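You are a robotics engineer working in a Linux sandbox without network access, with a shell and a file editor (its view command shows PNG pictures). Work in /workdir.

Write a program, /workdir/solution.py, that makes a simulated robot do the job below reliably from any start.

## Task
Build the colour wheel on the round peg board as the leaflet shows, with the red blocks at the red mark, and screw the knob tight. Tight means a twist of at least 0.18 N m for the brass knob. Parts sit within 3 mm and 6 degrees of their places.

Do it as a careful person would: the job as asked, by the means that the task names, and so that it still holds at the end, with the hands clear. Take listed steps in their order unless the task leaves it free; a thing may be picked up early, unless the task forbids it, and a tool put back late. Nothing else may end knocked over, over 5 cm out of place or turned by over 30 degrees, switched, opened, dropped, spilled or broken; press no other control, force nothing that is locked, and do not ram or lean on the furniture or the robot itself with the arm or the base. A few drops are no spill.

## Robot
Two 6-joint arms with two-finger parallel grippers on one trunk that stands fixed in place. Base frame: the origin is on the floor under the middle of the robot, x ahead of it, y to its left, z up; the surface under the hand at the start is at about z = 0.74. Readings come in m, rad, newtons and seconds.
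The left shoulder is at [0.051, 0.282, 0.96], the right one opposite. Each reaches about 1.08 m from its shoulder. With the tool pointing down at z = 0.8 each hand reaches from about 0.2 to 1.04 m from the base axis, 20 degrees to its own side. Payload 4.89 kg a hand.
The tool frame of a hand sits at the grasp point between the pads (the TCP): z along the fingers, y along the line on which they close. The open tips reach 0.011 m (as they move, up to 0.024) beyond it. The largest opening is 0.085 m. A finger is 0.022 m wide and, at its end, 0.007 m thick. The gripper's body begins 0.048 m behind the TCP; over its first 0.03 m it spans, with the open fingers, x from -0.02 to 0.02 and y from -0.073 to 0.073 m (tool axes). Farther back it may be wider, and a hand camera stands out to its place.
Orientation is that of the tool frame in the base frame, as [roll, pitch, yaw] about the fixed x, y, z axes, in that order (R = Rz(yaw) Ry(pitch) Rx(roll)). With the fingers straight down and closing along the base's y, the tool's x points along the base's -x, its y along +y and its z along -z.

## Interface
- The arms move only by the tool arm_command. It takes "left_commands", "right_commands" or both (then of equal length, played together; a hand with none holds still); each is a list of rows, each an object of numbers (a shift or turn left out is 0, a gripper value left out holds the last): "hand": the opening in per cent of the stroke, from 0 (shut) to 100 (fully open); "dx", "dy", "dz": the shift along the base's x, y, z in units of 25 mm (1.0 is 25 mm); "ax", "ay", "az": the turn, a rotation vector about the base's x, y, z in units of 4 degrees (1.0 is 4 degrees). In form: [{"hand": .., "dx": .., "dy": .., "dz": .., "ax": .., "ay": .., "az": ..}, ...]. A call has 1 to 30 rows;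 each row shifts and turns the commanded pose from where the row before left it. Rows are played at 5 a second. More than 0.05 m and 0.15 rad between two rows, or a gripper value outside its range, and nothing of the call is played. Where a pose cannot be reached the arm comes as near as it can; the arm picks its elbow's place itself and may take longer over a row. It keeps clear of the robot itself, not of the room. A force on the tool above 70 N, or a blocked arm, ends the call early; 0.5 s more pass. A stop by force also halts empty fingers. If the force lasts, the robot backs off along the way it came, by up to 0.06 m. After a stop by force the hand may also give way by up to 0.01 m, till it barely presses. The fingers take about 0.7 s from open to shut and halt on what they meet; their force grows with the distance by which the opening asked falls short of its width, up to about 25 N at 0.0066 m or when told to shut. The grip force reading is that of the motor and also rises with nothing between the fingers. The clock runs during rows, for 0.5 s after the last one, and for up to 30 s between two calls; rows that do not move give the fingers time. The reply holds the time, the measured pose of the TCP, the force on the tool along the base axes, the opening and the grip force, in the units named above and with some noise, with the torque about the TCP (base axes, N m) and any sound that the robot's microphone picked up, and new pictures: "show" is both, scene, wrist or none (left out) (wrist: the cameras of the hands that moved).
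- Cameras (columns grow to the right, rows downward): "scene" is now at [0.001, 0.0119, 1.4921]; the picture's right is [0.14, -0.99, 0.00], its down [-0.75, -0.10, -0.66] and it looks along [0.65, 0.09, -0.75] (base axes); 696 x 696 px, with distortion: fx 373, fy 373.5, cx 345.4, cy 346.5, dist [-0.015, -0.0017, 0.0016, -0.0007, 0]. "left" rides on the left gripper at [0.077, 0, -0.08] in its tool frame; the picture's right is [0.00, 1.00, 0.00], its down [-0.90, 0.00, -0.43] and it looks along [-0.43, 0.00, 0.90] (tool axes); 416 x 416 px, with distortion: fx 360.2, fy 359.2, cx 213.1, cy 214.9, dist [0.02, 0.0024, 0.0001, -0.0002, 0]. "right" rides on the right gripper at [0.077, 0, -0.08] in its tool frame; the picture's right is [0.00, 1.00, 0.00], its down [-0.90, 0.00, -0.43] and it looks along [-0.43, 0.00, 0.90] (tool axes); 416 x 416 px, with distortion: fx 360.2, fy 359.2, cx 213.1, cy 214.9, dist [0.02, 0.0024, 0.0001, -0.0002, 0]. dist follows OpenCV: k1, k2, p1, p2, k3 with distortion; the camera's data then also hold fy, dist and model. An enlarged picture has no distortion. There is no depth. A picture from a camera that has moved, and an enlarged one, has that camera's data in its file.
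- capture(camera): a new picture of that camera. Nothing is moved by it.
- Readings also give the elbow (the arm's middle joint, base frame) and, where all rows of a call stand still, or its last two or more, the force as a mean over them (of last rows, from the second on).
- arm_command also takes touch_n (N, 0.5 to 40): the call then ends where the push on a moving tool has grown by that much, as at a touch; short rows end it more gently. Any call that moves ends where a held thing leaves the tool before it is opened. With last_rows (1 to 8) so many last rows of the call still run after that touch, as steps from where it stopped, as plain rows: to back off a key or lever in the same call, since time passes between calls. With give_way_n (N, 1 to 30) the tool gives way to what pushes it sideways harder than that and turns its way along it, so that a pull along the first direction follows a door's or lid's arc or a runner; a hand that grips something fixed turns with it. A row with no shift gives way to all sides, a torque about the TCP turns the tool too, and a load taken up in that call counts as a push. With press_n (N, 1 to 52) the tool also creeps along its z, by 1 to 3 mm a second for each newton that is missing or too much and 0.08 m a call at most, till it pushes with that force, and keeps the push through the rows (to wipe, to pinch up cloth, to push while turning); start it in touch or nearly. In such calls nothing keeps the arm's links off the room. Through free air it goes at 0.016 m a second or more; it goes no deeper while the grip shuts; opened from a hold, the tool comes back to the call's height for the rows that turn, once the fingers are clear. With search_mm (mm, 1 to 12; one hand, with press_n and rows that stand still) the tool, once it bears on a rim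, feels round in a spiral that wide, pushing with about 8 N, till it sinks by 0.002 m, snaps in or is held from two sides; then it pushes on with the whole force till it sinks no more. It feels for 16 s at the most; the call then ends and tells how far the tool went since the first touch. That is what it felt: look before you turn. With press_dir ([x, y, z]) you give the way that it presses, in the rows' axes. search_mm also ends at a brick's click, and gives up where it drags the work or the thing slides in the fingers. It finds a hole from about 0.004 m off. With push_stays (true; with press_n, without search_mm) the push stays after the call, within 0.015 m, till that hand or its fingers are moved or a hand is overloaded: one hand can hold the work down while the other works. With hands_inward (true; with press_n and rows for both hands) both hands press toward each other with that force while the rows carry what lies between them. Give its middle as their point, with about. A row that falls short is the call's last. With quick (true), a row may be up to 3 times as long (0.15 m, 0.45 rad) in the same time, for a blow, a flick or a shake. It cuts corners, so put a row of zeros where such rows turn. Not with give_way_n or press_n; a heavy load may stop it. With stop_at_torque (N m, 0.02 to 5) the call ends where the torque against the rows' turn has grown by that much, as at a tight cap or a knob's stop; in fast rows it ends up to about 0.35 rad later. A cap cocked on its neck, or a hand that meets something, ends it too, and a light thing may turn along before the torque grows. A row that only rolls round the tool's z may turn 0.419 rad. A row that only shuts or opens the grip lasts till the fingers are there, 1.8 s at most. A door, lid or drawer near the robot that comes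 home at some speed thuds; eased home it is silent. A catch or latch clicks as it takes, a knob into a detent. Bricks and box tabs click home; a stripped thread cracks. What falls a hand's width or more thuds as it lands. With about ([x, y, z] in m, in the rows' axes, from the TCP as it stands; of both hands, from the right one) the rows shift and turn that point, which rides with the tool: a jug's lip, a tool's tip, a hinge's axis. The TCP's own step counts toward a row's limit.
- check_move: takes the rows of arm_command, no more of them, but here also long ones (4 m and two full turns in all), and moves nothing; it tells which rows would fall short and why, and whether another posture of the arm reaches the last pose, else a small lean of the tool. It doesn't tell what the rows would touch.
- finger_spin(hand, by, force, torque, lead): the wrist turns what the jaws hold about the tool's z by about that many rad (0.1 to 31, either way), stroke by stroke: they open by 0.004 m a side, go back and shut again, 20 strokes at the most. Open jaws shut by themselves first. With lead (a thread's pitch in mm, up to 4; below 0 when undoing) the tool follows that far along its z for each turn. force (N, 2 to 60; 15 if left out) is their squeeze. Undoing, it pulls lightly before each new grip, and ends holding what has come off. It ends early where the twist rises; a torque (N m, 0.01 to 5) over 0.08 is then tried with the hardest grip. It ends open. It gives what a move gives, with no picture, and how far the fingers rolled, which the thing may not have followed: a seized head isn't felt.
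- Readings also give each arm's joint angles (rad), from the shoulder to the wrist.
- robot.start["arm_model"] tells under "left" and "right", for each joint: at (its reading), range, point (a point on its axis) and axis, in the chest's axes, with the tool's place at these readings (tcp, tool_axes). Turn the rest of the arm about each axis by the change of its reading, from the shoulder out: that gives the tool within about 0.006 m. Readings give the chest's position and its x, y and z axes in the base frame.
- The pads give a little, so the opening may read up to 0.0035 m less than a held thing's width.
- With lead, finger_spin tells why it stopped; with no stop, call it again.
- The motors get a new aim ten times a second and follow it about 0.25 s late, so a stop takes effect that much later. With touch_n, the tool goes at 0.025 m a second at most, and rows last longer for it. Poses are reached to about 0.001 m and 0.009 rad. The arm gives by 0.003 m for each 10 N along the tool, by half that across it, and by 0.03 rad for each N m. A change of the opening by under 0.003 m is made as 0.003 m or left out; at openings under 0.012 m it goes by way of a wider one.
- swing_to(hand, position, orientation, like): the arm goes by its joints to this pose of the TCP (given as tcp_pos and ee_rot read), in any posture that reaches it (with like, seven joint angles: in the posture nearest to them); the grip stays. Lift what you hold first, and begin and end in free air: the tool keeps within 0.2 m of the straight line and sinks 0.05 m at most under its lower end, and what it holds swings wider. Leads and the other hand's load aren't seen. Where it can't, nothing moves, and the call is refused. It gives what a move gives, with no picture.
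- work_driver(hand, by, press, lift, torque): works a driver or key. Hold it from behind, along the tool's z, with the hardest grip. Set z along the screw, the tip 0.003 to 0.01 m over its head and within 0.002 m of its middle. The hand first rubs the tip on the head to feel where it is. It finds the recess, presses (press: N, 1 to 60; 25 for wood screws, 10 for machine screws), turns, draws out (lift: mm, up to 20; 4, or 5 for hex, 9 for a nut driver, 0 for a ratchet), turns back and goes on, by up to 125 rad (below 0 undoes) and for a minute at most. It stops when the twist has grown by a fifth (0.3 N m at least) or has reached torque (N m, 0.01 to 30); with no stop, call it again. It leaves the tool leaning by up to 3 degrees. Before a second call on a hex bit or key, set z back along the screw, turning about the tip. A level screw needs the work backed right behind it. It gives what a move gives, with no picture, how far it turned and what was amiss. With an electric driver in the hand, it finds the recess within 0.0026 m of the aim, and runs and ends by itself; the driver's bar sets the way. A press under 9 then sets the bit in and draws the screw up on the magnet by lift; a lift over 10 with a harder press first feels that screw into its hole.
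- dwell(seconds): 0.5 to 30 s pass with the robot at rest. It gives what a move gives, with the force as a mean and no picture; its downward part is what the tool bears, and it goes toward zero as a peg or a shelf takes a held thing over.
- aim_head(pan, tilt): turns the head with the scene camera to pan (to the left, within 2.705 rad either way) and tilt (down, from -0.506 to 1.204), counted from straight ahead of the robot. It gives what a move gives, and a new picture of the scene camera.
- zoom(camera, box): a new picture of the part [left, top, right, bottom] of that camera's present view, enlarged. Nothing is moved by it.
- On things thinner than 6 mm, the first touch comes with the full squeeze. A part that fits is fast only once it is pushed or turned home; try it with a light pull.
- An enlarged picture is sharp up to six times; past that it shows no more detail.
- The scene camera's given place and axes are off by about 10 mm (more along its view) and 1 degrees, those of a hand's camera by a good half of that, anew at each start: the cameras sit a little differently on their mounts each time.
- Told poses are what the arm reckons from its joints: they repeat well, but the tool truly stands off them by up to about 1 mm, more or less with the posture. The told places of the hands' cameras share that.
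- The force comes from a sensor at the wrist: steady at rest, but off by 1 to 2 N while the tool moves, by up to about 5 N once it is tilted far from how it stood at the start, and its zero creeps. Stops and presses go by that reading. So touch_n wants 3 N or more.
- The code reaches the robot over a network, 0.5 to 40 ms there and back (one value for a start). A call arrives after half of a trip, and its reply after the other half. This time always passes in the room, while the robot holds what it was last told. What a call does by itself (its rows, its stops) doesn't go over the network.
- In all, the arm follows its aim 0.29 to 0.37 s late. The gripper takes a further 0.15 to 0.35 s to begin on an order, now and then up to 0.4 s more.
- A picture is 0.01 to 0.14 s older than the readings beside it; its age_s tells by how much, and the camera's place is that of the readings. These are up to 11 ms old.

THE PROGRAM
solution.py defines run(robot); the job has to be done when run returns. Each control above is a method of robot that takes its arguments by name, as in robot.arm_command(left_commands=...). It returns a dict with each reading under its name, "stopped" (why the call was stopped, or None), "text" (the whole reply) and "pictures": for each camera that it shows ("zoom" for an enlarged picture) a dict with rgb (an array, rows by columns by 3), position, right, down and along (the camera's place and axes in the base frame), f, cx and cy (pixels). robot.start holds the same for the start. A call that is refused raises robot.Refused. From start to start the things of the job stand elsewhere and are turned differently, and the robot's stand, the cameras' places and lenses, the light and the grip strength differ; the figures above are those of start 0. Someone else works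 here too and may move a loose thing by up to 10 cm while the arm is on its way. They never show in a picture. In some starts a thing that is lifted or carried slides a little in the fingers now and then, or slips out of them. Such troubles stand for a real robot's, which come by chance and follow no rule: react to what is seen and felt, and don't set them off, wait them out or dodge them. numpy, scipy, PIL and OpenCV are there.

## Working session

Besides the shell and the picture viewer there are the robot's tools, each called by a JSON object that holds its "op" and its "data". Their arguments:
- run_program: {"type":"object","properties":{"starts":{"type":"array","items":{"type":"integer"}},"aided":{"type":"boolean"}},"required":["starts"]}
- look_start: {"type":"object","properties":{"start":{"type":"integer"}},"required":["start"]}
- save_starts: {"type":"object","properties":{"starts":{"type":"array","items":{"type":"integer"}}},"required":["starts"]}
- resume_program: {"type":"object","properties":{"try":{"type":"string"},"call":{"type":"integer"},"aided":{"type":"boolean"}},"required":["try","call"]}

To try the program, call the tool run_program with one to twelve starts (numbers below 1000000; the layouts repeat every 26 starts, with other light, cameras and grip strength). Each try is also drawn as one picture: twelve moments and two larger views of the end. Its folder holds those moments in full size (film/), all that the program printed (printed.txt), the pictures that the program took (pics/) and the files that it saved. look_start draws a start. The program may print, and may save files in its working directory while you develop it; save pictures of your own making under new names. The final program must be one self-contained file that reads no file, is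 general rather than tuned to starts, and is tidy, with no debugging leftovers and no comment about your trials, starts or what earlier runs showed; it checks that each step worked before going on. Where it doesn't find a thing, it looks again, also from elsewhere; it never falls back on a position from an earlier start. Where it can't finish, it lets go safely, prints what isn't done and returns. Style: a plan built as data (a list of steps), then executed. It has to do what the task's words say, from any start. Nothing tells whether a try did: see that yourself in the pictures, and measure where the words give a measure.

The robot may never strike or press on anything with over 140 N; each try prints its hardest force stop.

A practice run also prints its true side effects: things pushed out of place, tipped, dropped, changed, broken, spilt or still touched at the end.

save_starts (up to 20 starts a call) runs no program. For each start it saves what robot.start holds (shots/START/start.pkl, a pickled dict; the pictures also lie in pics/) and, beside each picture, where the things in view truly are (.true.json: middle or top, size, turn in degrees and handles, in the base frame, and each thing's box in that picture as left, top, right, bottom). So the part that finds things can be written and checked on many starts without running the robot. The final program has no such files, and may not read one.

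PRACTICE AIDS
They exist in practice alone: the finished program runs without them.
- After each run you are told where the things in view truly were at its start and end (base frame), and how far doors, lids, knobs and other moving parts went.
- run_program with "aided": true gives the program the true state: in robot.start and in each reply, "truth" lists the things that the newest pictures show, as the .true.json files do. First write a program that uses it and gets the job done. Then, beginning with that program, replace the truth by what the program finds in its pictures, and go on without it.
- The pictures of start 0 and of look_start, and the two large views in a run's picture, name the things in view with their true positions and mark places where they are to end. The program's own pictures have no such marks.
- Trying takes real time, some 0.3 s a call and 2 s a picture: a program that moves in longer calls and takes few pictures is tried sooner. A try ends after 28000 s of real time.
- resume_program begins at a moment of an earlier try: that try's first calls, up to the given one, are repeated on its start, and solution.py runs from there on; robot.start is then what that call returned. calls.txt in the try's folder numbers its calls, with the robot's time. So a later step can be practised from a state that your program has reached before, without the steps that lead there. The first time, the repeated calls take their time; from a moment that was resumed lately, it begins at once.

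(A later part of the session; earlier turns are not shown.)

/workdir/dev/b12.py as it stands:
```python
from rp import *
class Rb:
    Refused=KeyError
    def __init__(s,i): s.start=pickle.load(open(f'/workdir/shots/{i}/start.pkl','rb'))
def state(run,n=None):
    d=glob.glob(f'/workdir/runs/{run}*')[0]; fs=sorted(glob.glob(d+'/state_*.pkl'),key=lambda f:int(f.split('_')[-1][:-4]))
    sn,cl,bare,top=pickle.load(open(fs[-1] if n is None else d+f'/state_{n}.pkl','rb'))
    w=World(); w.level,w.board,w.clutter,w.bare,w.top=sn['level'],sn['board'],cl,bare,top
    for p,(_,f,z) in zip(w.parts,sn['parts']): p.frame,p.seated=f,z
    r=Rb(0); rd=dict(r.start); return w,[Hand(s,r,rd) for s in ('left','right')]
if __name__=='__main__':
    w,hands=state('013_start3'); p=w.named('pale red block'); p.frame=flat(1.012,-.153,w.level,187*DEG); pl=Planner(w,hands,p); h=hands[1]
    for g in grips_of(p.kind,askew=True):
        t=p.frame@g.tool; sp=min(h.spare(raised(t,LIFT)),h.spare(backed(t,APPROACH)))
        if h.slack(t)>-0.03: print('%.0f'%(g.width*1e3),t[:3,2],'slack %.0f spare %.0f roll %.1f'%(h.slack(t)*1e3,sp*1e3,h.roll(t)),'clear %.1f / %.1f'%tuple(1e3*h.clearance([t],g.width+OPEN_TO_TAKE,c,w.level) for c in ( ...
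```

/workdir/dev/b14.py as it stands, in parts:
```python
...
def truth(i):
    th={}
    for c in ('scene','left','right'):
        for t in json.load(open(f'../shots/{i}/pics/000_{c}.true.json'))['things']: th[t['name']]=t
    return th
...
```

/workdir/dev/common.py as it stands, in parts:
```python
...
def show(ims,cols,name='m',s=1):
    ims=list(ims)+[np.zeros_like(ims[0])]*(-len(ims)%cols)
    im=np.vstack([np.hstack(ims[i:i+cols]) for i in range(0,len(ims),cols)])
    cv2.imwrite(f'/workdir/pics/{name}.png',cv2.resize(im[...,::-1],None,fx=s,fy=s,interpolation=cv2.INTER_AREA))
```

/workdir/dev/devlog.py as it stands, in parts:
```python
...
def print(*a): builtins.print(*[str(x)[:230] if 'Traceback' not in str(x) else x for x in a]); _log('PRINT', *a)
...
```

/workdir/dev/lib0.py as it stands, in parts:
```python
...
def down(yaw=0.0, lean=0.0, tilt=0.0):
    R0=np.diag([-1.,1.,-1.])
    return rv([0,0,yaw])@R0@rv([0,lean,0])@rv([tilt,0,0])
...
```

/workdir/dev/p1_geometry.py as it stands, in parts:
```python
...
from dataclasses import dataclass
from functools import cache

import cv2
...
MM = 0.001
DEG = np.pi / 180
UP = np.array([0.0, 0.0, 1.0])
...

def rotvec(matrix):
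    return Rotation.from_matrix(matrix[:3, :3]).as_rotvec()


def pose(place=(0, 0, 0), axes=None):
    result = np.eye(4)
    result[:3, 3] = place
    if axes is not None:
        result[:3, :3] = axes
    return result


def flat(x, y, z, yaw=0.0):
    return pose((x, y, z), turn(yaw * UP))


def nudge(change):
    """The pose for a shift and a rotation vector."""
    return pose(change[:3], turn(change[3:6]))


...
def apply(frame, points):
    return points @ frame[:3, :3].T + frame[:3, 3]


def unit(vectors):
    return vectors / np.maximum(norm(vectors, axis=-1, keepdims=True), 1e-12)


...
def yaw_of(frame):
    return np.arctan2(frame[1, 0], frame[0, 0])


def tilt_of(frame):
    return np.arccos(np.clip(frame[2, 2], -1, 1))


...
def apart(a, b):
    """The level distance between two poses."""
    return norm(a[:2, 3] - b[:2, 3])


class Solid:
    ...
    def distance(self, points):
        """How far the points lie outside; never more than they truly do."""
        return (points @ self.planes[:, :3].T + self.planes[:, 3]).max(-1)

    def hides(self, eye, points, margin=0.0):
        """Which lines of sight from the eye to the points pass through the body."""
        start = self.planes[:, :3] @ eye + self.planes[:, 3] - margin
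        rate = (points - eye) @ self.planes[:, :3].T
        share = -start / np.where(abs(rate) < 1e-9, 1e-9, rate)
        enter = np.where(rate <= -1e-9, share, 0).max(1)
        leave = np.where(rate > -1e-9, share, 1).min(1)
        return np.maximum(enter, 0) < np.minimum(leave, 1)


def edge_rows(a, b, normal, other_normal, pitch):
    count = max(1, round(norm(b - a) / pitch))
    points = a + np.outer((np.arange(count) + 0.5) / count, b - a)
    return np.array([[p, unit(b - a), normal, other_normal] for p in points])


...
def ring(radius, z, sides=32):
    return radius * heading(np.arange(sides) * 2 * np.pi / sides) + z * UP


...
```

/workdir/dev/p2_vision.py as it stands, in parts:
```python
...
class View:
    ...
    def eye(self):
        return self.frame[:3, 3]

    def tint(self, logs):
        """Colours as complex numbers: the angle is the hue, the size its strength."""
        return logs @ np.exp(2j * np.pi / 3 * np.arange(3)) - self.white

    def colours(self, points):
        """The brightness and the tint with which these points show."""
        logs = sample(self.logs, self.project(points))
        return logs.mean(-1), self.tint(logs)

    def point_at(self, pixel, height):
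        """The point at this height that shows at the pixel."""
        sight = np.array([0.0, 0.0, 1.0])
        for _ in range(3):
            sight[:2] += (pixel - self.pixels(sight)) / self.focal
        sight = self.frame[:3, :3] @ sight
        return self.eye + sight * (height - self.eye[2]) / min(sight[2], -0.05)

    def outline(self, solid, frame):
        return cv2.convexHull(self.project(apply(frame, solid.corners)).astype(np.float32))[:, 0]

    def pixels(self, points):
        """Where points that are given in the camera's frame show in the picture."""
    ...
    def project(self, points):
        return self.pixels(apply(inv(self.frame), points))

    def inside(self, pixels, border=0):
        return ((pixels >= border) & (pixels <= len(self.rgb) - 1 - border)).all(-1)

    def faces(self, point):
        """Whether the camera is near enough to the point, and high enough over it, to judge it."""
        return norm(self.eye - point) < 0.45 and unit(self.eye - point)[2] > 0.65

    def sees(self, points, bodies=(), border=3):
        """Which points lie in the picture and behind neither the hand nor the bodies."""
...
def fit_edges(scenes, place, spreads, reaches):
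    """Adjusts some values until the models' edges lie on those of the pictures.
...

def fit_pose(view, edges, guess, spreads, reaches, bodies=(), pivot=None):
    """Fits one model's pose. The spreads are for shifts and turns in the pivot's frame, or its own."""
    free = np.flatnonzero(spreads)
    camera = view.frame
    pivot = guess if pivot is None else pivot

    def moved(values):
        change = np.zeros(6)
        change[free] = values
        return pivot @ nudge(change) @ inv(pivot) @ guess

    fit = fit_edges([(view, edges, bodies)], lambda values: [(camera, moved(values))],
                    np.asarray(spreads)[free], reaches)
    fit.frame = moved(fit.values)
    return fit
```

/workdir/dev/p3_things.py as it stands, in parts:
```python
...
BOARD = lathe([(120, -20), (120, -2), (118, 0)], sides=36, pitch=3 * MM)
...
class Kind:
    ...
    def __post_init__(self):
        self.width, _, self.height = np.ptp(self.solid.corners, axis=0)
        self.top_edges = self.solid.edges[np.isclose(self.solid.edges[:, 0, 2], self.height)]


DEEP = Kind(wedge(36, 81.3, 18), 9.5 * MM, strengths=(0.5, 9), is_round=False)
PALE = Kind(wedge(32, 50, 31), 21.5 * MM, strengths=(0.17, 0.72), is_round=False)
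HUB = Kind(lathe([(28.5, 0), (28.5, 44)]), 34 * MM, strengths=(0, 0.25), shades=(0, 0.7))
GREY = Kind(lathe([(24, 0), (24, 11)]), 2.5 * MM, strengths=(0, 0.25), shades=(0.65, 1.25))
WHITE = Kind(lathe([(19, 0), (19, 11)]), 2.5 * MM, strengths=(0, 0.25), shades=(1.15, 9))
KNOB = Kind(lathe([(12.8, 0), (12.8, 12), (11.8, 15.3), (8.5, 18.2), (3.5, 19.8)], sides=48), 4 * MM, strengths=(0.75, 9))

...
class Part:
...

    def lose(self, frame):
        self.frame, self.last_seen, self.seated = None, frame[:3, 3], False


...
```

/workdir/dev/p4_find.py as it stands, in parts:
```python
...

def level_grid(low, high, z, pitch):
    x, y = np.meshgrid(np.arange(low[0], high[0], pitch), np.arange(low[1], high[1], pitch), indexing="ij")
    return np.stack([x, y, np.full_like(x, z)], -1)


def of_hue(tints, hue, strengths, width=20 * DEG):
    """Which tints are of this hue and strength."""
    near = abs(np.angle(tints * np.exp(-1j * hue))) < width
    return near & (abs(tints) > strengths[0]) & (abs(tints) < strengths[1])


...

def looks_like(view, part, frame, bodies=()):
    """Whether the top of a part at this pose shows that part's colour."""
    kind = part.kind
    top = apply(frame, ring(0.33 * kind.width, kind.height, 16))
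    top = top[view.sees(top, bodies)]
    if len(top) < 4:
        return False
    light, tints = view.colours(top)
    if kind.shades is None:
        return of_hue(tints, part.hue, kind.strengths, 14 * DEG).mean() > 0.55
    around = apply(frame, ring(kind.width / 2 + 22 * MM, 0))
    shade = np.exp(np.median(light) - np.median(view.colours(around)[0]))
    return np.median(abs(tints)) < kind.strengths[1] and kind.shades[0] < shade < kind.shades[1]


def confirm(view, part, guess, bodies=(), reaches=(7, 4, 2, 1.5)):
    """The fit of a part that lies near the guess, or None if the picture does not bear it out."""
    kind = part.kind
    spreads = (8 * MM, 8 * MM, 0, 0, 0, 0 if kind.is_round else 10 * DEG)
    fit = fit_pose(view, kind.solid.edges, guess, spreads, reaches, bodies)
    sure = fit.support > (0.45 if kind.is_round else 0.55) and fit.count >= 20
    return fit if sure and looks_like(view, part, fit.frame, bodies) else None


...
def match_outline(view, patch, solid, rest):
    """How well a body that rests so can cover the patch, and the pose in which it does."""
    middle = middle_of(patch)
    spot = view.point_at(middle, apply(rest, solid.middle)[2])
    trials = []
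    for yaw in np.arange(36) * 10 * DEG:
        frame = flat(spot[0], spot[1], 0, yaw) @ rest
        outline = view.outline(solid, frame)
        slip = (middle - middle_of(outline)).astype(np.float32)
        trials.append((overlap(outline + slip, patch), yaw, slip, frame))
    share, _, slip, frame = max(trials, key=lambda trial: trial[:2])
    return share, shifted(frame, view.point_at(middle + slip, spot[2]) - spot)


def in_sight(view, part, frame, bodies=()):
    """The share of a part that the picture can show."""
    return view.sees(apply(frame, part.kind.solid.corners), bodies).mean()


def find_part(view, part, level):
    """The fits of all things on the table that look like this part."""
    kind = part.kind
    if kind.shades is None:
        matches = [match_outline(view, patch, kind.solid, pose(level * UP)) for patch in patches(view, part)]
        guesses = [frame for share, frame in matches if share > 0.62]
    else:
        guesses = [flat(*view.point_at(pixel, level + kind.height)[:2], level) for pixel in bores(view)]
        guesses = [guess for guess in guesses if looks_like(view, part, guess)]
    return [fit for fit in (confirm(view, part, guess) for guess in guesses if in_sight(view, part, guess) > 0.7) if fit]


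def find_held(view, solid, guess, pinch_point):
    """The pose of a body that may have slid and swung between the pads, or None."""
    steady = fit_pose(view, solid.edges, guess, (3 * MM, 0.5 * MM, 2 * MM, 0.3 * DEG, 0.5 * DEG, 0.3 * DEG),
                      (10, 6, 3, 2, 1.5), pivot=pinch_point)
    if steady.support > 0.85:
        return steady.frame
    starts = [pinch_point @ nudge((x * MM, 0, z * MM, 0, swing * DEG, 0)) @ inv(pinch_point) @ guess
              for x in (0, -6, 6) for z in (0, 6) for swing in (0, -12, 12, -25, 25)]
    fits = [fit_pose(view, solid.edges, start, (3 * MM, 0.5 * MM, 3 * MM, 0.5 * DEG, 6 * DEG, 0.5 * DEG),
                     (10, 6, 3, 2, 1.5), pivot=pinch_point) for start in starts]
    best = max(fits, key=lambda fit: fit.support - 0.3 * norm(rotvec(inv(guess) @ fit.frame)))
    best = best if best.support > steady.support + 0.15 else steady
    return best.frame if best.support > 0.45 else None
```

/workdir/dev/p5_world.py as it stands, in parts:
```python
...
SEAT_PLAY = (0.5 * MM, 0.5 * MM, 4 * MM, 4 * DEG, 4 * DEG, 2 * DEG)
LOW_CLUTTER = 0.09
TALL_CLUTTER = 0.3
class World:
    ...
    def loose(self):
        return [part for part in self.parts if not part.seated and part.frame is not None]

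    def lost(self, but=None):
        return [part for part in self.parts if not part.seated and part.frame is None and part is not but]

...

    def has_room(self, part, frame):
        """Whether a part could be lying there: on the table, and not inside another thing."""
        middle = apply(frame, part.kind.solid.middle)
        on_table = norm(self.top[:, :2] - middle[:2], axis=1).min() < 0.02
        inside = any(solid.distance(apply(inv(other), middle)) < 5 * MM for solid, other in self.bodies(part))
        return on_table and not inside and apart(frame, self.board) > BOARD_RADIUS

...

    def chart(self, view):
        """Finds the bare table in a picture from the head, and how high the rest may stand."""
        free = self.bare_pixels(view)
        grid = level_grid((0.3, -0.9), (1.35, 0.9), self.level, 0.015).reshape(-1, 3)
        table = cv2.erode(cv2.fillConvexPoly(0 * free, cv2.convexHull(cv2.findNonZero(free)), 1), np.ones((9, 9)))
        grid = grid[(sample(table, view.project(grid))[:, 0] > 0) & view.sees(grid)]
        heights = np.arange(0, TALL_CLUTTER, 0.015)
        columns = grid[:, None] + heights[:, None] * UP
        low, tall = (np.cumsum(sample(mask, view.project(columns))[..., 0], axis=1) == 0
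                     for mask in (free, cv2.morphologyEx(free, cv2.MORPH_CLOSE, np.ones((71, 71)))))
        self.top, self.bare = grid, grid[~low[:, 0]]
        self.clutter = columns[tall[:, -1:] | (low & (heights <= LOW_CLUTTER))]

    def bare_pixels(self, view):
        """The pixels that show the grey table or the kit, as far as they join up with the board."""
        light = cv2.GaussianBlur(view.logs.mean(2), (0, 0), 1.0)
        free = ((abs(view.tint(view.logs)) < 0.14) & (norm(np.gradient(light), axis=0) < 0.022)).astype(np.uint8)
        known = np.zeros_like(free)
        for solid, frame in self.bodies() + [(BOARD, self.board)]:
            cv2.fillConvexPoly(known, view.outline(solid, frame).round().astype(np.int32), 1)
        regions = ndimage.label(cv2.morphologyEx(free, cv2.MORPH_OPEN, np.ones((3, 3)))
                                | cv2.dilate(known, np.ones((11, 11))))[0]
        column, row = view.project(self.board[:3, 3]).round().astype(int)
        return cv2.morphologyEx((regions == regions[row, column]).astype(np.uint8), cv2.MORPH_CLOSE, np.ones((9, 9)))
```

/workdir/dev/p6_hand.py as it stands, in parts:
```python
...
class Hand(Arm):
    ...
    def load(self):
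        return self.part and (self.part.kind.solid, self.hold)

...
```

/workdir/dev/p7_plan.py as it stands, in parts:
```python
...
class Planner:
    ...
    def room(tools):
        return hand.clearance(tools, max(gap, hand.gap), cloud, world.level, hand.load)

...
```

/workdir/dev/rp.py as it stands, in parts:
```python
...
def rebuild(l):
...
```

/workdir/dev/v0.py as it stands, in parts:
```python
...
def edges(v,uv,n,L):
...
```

View /workdir/pics/m.png

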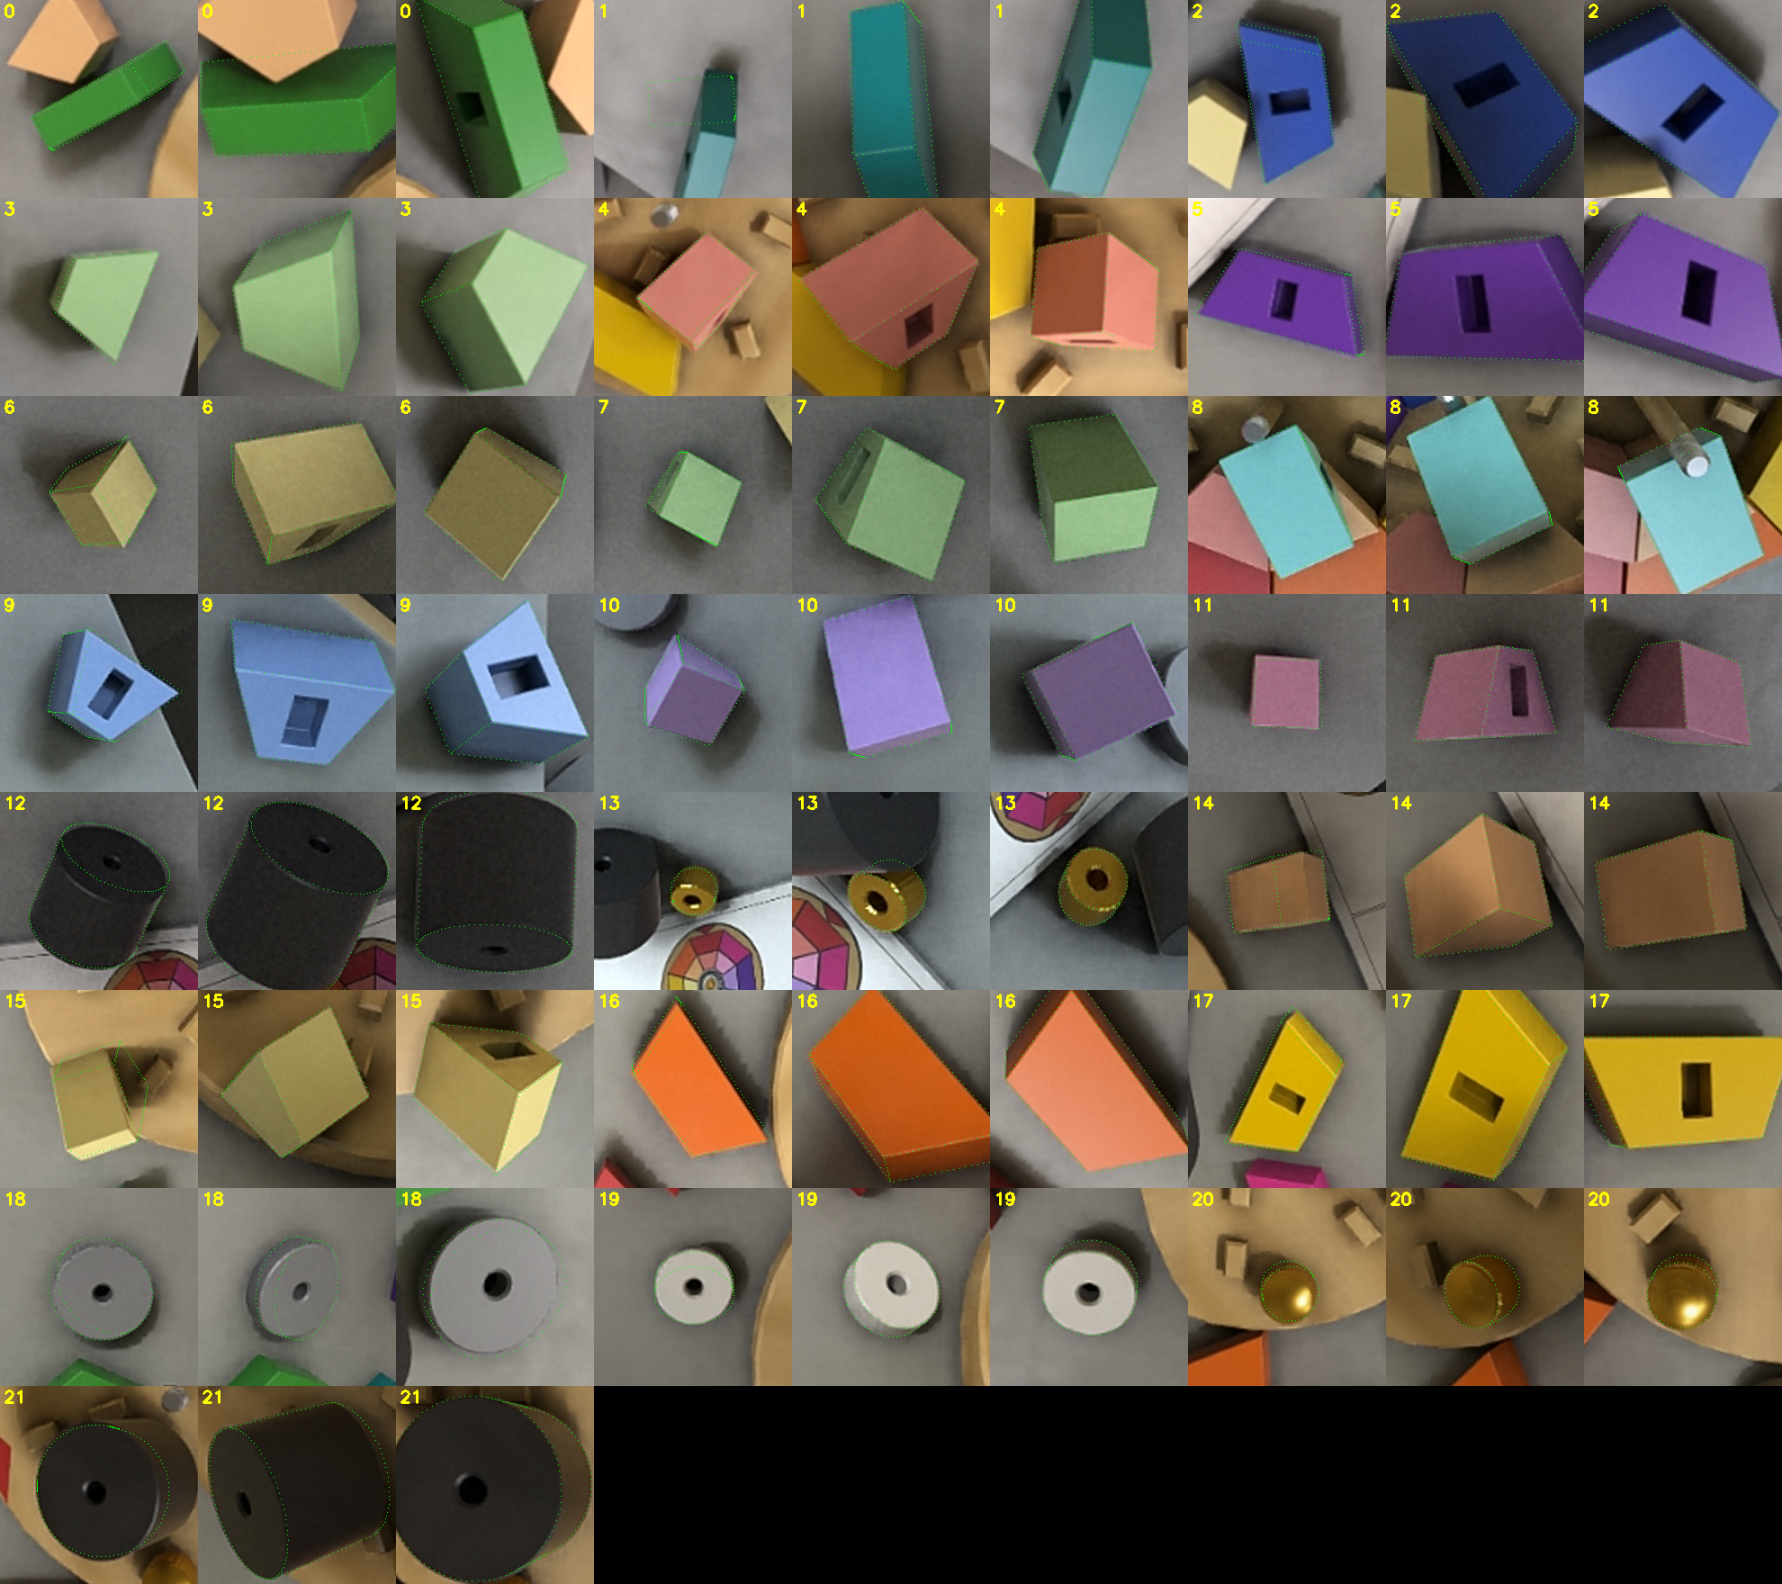

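```bash
cd /workdir/dev; mkdir -p old; cp p[0-9]_*.py old/; python3 - <<'E'
s=open('p1_geometry.py').read()
s=s.replace('''def rotvec(matrix):''','''def turns(vectors):
    return Rotation.from_rotvec(vectors).as_matrix()


def rotvec(matrix):''')
s=s.replace('''def edge_rows(''','''    def posed(self, middles, axes, level):
        """The poses with these middles and axes, lifted where they would sink below the level."""
        frames = np.tile(np.eye(4), (len(axes), 1, 1))
        frames[:, :3, :3] = axes
        frames[:, :3, 3] = middles - axes @ self.middle
        frames[:, 2, 3] = np.maximum(frames[:, 2, 3], level - (axes[:, 2] @ self.corners.T).min(1))
        return frames


def edge_rows(''').replace('''np.minimum(leave, 1)


    def posed''','''np.minimum(leave, 1)

    def posed''')
s=s.replace('''def unit(vectors):''','''def laid(down):
    """The least turn that makes this direction point down."""
    return Rotation.align_vectors([-UP], [down])[0].as_matrix()


def unit(vectors):''')
s=s.replace("from functools import cache\n","from functools import cache, cached_property\n")
open('p1_geometry.py','w').write(s)

s=open('p2_vision.py').read()
a=s.index('    def point_at('); b=s.index('    def outline(')
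s=s[:a]+s[b:]
s=s.replace('''    def tint(self, logs):''','''    @cached_property
    def uncovered(self):
        """Which pixels the hand leaves free."""
        mask = np.pad(np.ones(np.subtract(self.rgb.shape[:2], 2), np.uint8), 1)
        for solid, frame in self.screens:
            cv2.fillConvexPoly(mask, self.outline(solid, frame), 0)
        return cv2.erode(mask, np.ones((5, 5))) > 0

    def tint(self, logs):''')
s=s.replace('''        return cv2.convexHull(self.project(apply(frame, solid.corners)).astype(np.float32))[:, 0]''','''        return cv2.convexHull(self.project(apply(frame, solid.corners)).round().astype(np.int32))''')
a=s.index('def fit_pose(')
s=s[:a]+'''def fit_pose(views, edges, guess, spreads, reaches, bodies=(), pivot=None):
    """Fits one model's pose. The spreads are for shifts and turns in the pivot's frame, or its own."""
    free = np.flatnonzero(spreads)
    cameras = [view.frame for view in views]
    pivot = guess if pivot is None else pivot

    def moved(values):
        change = np.zeros(6)
        change[free] = values
        return pivot @ nudge(change) @ inv(pivot) @ guess

    fit = fit_edges([(view, edges, bodies) for view in views],
                    lambda values: [(camera, moved(values)) for camera in cameras], np.asarray(spreads)[free], reaches)
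    fit.frame = moved(fit.values)
    return fit
'''
open('p2_vision.py','w').write(s)

s=open('p3_things.py').read()
s=s.replace('''        self.top_edges = self.solid.edges[np.isclose(self.solid.edges[:, 0, 2], self.height)]
''','''        self.top_edges = self.solid.edges[np.isclose(self.solid.edges[:, 0, 2], self.height)]
        self.is_bored = self.shades is not None
        # The faces on which it can lie, as their normals with the underside first.
        sides = ring(1, 0, 12) if self.is_round else [n for n in self.solid.planes[:, :3] if abs(n[2]) < 0.5]
        self.faces = np.array([-UP, UP, *sides])
        # The middle of the mouth of each socket or bore, and four points around it.
        mouth = np.vstack([(0, 0, 0), ring(9 * MM, 0, 4) * (1 if self.is_round else 1.4, 1, 0)])
        self.mouths = [(-UP, mouth), (UP, mouth + self.height * UP)][:1 + self.is_bored]
''')
s=s.replace('''    def lose(self, frame):
        self.frame, self.last_seen, self.seated = None, frame[:3, 3], False
''','''    def middle(self, frame):
        return apply(frame, self.kind.solid.middle)

    def lose(self, frame):
        self.frame, self.last_seen, self.seated = None, self.middle(frame), False
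''')
open('p3_things.py','w').write(s)

s=open('p4_find.py').read()
a=s.index('def looks_like('); b=s.index('def find_held(')
s=s[:a]+'''def in_sight(view, part, frame, bodies=()):
    """The share of a part that the picture can show."""
    return view.sees(apply(frame, part.kind.solid.corners), bodies).mean()


def looks_like(view, part, frame, bodies=()):
    """Whether a part at this pose shows that part's colour."""
    kind, middle = part.kind, part.middle(frame)
    inner = middle + 0.7 * (apply(frame, kind.solid.skin[::3]) - middle)
    inner = inner[view.sees(inner, bodies)]
    if len(inner) < 8:
        return False
    light, tints = view.colours(inner)
    if not kind.is_bored:
        return of_hue(tints, part.hue, kind.strengths, 14 * DEG).mean() > 0.45
    around = view.colours(middle + ring(kind.solid.radius + 20 * MM, 0))[0]
    shade = np.exp(np.percentile(light, 65) - np.median(around))
    return np.median(abs(tints)) < kind.strengths[1] and kind.shades[0] < shade < kind.shades[1]


def confirm(views, part, guess, bodies=(), reaches=(7, 4, 2, 1.5)):
    """The fit of a part that lies near the guess, or None if the pictures do not bear it out."""
    kind = part.kind
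    spreads = (8 * MM, 8 * MM, 0, 0, 0, 0 if kind.is_round and tilt_of(guess) < DEG else 10 * DEG)
    fit = fit_pose(views, kind.solid.edges, guess, spreads, reaches, bodies, pose(part.middle(guess)))
    return fit if fit.support > (0.45 if kind.is_round else 0.6) and fit.count >= 20 else None


class Clues:
    """What one picture shows of one part: its colour, the steps in colour and the dark holes."""

    def __init__(self, view, part):
        self.view, self.kind = view, part.kind
        tints, light = view.tint(view.logs), view.logs.mean(2)
        weak, strong = part.kind.strengths
        if part.kind.is_bored:
            grey = (abs(tints) < strong) & view.uncovered
            shade = np.exp(light - np.percentile(light[grey], 65)) if grey.any() else light
            like = 1.0 * (grey & (shade > part.kind.shades[0]) & (shade < part.kind.shades[1]))
        else:
            like = (0.5 * of_hue(tints, part.hue, (weak, 1.2 * strong), 14 * DEG)
                    + 0.5 * of_hue(tints, part.hue, (0.7 * weak, 1.6 * strong), 20 * DEG))
        self.like = cv2.GaussianBlur(like, (0, 0), 1.2).ravel()
        self.colour = cv2.GaussianBlur(view.contrast, (0, 0), 1.0).reshape(-1, 3)
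        self.light, self.uncovered = light.ravel(), view.uncovered.ravel()

    def index(self, pixels):
        size = len(self.view.rgb)
        return np.clip(pixels + 0.5, 0, size - 1).astype(int) @ (1, size)

    def likeness(self, points, unseen):
        spots = self.index(self.view.project(points))
        return np.where(self.uncovered[spots], self.like[spots], unseen)

    def scores(self, frames, spread):
        """How well each pose's outline parts the right colour from another, and its holes show dark."""
        view, solid = self.view, self.kind.solid
        local = inv(view.frame) @ frames
        eyes = inv(local)[:, :3, 3]

        def seen(points):
            return points @ local[:, :3, :3].transpose(0, 2, 1) + local[:, None, :3, 3]

        points, _, *normals = solid.edges[::3].transpose(1, 0, 2)
        one, other = (eyes @ normal.T > (normal * points).sum(1) for normal in normals)
        which, rows = np.nonzero(one != other)
        rim = view.pixels(seen(points)[which, rows])
        step = spread * (rim - view.pixels(seen(solid.middle[None]))[which, 0])
        inner, outer = self.index(rim - step), self.index(rim + step)
        change = norm(self.colour[inner] - self.colour[outer], axis=1)
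        each = self.like[inner] * (1 - 0.3 * self.like[outer]) * change / (change + 8)
        each = np.where(self.uncovered[inner] & self.uncovered[outer], each, 0.25)
        scores = np.bincount(which, each, len(frames)) / np.bincount(which, minlength=len(frames)).clip(1)
        for normal, mouth in self.kind.mouths:
            spots = self.index(view.pixels(seen(mouth)))
            depth = self.light[spots[:, 1:]].min(1) - self.light[spots[:, 0]]
            shows = (unit(eyes - mouth[0]) @ normal > 0.25) & self.uncovered[spots[:, 0]]
            scores += 0.25 * shows * (np.clip(depth / 0.3, 0, 1) - 0.45)
        return scores


def search_pose(views, part, middles, level, upright=False):
    """Poses about these middles in which the pictures may show the part, and their scores; the best first.

    Many poses are drawn at random. In each round the better ones are kept, and
    each gives way to the best of a brood of poses near it.
    """
    solid, dice = part.kind.solid, np.random.default_rng(0)
    clues = [Clues(view, part) for view in views]
    unseen = 0.5 * (len(views) > 1)
    chances = np.prod([clue.likeness(middles, unseen) + 0.05 * unseen for clue in clues], 0)
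    if chances.sum() < 3:
        return []
    count = 4000 if upright else 40000 // len(views)
    play = np.array([1, 1, 0, 0, 0, 1] if upright else [1] * 6)
    rests = np.array([laid(face) for face in part.kind.faces[:1 if upright else 6]])
    tips = dice.normal(size=(count, 3)) * dice.choice([0, 0.5], (count, 1)) * play[3:]
    axes = turns(dice.uniform(-np.pi, np.pi, (count, 1)) * UP) @ turns(tips) @ dice.choice(rests, count)
    frames = solid.posed(dice.choice(middles, count, p=chances / chances.sum()), axes, level)
    for share, brood, spread in SEARCH_ROUNDS:
        frames = np.repeat(frames[:max(round(share * count), 10)], brood, 0)
        moves = dice.normal(size=(len(frames), 6)) * spread * play
        moves[::brood] = 0
        frames = solid.posed(frames[:, :3] @ (*solid.middle, 1) + 0.011 * moves[:, :3],
                             turns(0.7 * moves[:, 3:]) @ frames[:, :3, :3], level)
        scores = np.mean([clue.scores(frames, spread) for clue in clues], 0)
        best = scores.reshape(-1, brood).argmax(1) + np.arange(0, len(frames), brood)
        best = best[np.argsort(-scores[best])]
        frames, scores = frames[best], scores[best]
    return list(zip(frames, scores))


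'''+s[b:]
s=s.replace('''
def level_grid(''','''
# For each round of a search: the share of poses that is kept, the size of a brood and its spread.
SEARCH_ROUNDS = ((1, 1, 0.3), (0.04, 6, 0.25), (0.015, 12, 0.2), (0.007, 20, 0.16),
                 (0.004, 30, 0.13), (0.002, 40, 0.1), (0.002, 40, 0.08))


def level_grid(''',1)
s=s.replace('fit_pose(view, solid','fit_pose([view], solid')
open('p4_find.py','w').write(s)

s=open('p5_world.py').read()
s=s.replace('fit_pose(view,','fit_pose([view],').replace("view.outline(solid, frame).round().astype(np.int32)","view.outline(solid, frame)")
a=s.index('    def has_room('); b=s.index('    def chart(')
s=s[:a]+'''    def room(self, part, middles):
        """Those of the points at which a part's middle could be: over the table, and not inside another thing."""
        middles = middles[cKDTree(self.top[:, :2]).query(middles[:, :2], distance_upper_bound=0.03)[0] < 0.03]
        for solid, frame in self.bodies(part)[1:] + [(BOARD, self.board)]:
            near = np.flatnonzero(norm(middles - apply(frame, solid.middle), axis=1) < solid.radius + 4 * MM)
            middles = np.delete(middles, near[solid.distance(apply(inv(frame), middles[near])) < 4 * MM], 0)
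        return middles

    def in_view(self, view, height, pitch):
        """Points at this height over the table that the picture shows well."""
        points = level_grid(view.eye - 0.3, view.eye + 0.3, self.level + height, pitch).reshape(-1, 3)
        return points[view.faces(points) & view.inside(view.project(points))]

    def discover(self, view):
        """Looks in a picture for the parts that have never been seen; they stand upright on the table."""
        for part in self.lost():
            if part.last_seen is not None:
                continue
            middles = self.room(part, self.in_view(view, part.kind.height / 2, 3 * MM))
            for guess, score in search_pose([view], part, middles, self.level, upright=True)[:1]:
                fit = score > LIKELY and confirm([view], part, guess)
                if fit and in_sight(view, part, fit.frame) > 0.8 and looks_like(view, part, fit.frame):
                    part.frame = fit.frame

    def observe(self, view):
        """Corrects the loose parts that a picture shows, and marks as lost those that are gone."""
        for part in self.loose():
            bodies = self.bodies(part)
            if view.faces(part.frame[:3, 3]) and in_sight(view, part, part.frame, bodies) > 0.7:
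                fit = confirm([view], part, part.frame, bodies)
                if fit:
                    part.frame = fit.frame
                elif not looks_like(view, part, part.frame, bodies):
                    part.lose(part.frame)

'''+s[b:]
s=s.replace("LOW_CLUTTER = 0.09","LIKELY = 0.45\nLOW_CLUTTER = 0.09")
open('p5_world.py','w').write(s)
s=open('p2_vision.py').read()
s=s.replace('''    def faces(self, point):
        """Whether the camera is near enough to the point, and high enough over it, to judge it."""
        return norm(self.eye - point) < 0.45 and unit(self.eye - point)[2] > 0.65''','''    def faces(self, points):
        """Whether the camera is near enough to the points, and high enough over them, to judge them."""
        return (norm(self.eye - points, axis=-1) < 0.45) & (unit(self.eye - points)[..., 2] > 0.65)''')
open('p2_vision.py','w').write(s)
E
cat > c3.py <<'E'
from b12 import *
from b14 import truth
# upright search: hits, misses and false finds over the survey views
for run in sys.argv[1:]:
    L=load(run); first=min(int(f.split('_')[-1][:-4]) for f in glob.glob(f'../runs/{run}/state_*'))
    w0,_=state(run,first); th=truth(int(run.split('start')[1])); hit=tot=0; t=time.time(); nv=0; neg=[]; pos=[]
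    for p in w0.parts:
        if p.name in th: p.frame=flat(*th[p.name]['centre'][:2],w0.level,(th[p.name]['yaw']+90)*DEG)
    for l in L:
        if l['cam']=='scene' or not 36<l['n']<first: continue
        w,v,_=rebuild(l); w.top=w0.top; nv+=1
        for p in w.parts: p.frame=None
        for p,q in zip(w.parts,w0.parts):
            if q.frame is None: continue
            f=q.frame; vis=in_sight(v,p,f)>0.99 and v.faces(f[:3,3])
            r=search_pose([v],p,w.room(p,w.in_view(v,p.kind.height/2,3*MM)),w.level,True)
            ok=False; s='none'
            if r:
                g,sc=r[0]; fit=fit_pose([v],p.kind.solid.edges,g,(8*MM,8*MM,0,0,0,0 if p.kind.is_round else 10*DEG),(7,4,2,1.5)); ll=looks_like(v,p,fit.frame)
                good=apart(fit.frame,f)<.004 and (p.kind.is_round or abs(yaw_of(inv(f)@fit.frame))<.1)
                acc=sc>LIKELY and confirm([v],p,g) and ll and in_sight(v,p,fit.frame)>0.8
                s='score %.2f sup %.2f like %d off %.0f'%(sc,fit.support,ll,1e3*apart(fit.frame,f)); ok=acc and good
                if acc and not good: print('  FALSE',l['n'],p.name,s,fit.frame[:2,3])
                if good: pos.append((sc,fit.support))
            if vis:
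                tot+=1; hit+=bool(ok)
                if not ok: print('  miss',l['n'],p.name,s)
    print(run,hit,'of',tot,'%.1fs per view'%((time.time()-t)/nv),np.percentile(pos,[0,5,50],axis=0).T.ravel())
E
python3 c3.py 013_start1 013_start2 013_start4 > /tmp/a.txt & python3 c3.py 014_start5 014_start6 014_start7 014_start8 > /tmp/b.txt; wait; cat /tmp/a.txt /tmp/b.txt
```

```text
  FALSE 40 pale purple block score 0.59 sup 0.68 like 1 off 521 [0.76 0.51]
  FALSE 40 brass knob score 0.50 sup 0.62 like 1 off 764 [1.03 0.54]
  FALSE 42 brass knob score 0.52 sup 0.66 like 1 off 754 [1.03 0.53]
  FALSE 48 brass knob score 0.53 sup 0.56 like 1 off 765 [1.06 0.52]
  FALSE 78 pale orange block score 0.46 sup 0.61 like 1 off 651 [0.91 0.62]
  FALSE 78 pale yellow block score 0.46 sup 0.61 like 1 off 716 [0.91 0.62]
  FALSE 80 brass knob score 0.55 sup 0.50 like 1 off 777 [1.07 0.53]
  FALSE 92 brass knob score 0.58 sup 0.75 like 1 off 595 [1.11 0.29]
013_start1 60 of 60 2.4s per view [0.32 0.44 0.66 0.64 0.78 0.97]
  FALSE 40 brass knob score 0.49 sup 0.58 like 1 off 734 [1.02 0.33]
  FALSE 42 brass knob score 0.51 sup 0.58 like 1 off 734 [1.02 0.33]
  miss 63 grey disc score 0.42 sup 0.52 like 0 off 143
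013_start2 34 of 35 2.9s per view [0.42 0.51 0.69 0.68 0.82 0.95]
  FALSE 40 brass knob score 0.51 sup 0.70 like 1 off 700 [1.   0.35]
  FALSE 42 brass knob score 0.52 sup 0.52 like 1 off 728 [1.04 0.36]
  FALSE 48 brass knob score 0.56 sup 0.61 like 1 off 711 [1.   0.36]
013_start4 36 of 36 2.5s per view [0.38 0.45 0.66 0.73 0.83 0.98]
  FALSE 40 pale purple block score 0.60 sup 0.65 like 1 off 551 [0.75 0.38]
  FALSE 40 brass knob score 0.51 sup 0.61 like 1 off 659 [0.96 0.31]
  FALSE 46 pale green block score 0.59 sup 0.62 like 1 off 477 [0.81 0.25]
  FALSE 46 brass knob score 0.55 sup 0.53 like 1 off 659 [0.96 0.31]
  FALSE 48 brass knob score 0.55 sup 0.52 like 1 off 701 [0.99 0.35]
014_start5 32 of 32 2.8s per view [0.38 0.49 0.69 0.55 0.76 0.96]
  FALSE 40 pale purple block score 0.61 sup 0.64 like 1 off 555 [0.76 0.38]
  FALSE 40 brass knob score 0.50 sup 0.55 like 1 off 660 [0.93 0.32]
  FALSE 42 brass knob score 0.50 sup 0.55 like 1 off 677 [0.98 0.32]
  FALSE 46 brass knob score 0.55 sup 0.61 like 1 off 662 [0.93 0.33]
  FALSE 48 brass knob score 0.56 sup 0.55 like 1 off 677 [0.98 0.32]
014_start6 39 of 39 2.7s per view [0.38 0.49 0.7  0.69 0.91 0.99]
  FALSE 40 pale purple block score 0.63 sup 0.61 like 1 off 631 [0.74 0.47]
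  FALSE 42 brass knob score 0.52 sup 0.52 like 1 off 858 [1.08 0.39]
  FALSE 48 brass knob score 0.53 sup 0.62 like 1 off 856 [1.08 0.39]
  miss 65 pale green block score 0.39 sup 0.98 like 1 off 1
014_start7 35 of 36 2.8s per view [0.37 0.39 0.66 0.72 0.84 0.98]
  FALSE 40 brass knob score 0.52 sup 0.48 like 1 off 828 [0.97 0.55]
  FALSE 42 brass knob score 0.53 sup 0.53 like 1 off 829 [0.97 0.55]
  FALSE 46 brass knob score 0.51 sup 0.54 like 1 off 791 [0.93 0.52]
  FALSE 48 brass knob score 0.51 sup 0.66 like 1 off 788 [0.94 0.52]
  miss 58 pale green block score 0.41 sup 0.96 like 1 off 1
  FALSE 60 grey disc score 0.54 sup 0.53 like 1 off 571 [1.22 0.06]
014_start8 30 of 31 3.0s per view [0.36 0.42 0.67 0.68 0.73 0.95]
```

```bash
cd /workdir/dev; cat > c4.py <<'E'
from b12 import *
from b14 import truth
def variant(v,off):
    logs=np.log(v.rgb+off); v.contrast=100*(off+70)/100*(logs-0.6*logs.mean(2,keepdims=True))
    v.grain=max(1.0,3*np.median(norm(np.diff(cv2.GaussianBlur(v.contrast,(0,0),1.0),axis=0),axis=-1)))
S={}
for run in sys.argv[1:]:
    L=load(run); first=min(int(f.split('_')[-1][:-4]) for f in glob.glob(f'../runs/{run}/state_*'))
    w0,_=state(run,first)
    for l in L:
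        if l['cam']=='scene' or not 36<l['n']<first: continue
        w,v,_=rebuild(l)
        for off in (30,60,120):
            variant(v,off)
            for p in w0.loose():
                f=p.frame
                if not(in_sight(v,p,f)>0.99 and v.faces(f[:3,3])): continue
                fit=fit_pose([v],p.kind.solid.edges,f,(8*MM,8*MM,0,0,0,0 if p.kind.is_round else 10*DEG),(7,4,2,1.5))
                k=p.name if p.kind.is_round or 'yellow' in p.name else p.name[:4]
                S.setdefault(k,{}).setdefault(off,[]).append(fit.support)
for k in S: print(k.ljust(18),len(S[k][30]),*[np.percentile(S[k][o],[0,15,50]) for o in S[k]])
E
python3 c4.py 013_start1 013_start2 013_start4 014_start5 014_start6 014_start7 014_start8
```

```text
deep               96 [0.73 0.85 0.96] [0.72 0.86 0.97] [0.68 0.86 0.98]
deep yellow block  14 [0.63 0.67 0.78] [0.67 0.76 0.87] [0.82 0.87 0.98]
white disc         13 [0.85 0.91 0.98] [0.83 0.91 0.97] [0.81 0.91 0.96]
pale               98 [0.79 0.96 0.99] [0.8  0.96 0.99] [0.81 0.96 0.99]
brass knob         16 [0.81 0.86 0.97] [0.81 0.89 0.98] [0.8  0.87 0.98]
black hub          7 [0.78 0.85 0.89] [0.79 0.85 0.89] [0.79 0.86 0.88]
grey disc          12 [0.69 0.73 0.84] [0.69 0.73 0.85] [0.69 0.73 0.85]
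pale yellow block  11 [0.54 0.76 0.97] [0.57 0.78 0.97] [0.59 0.78 0.97]
```

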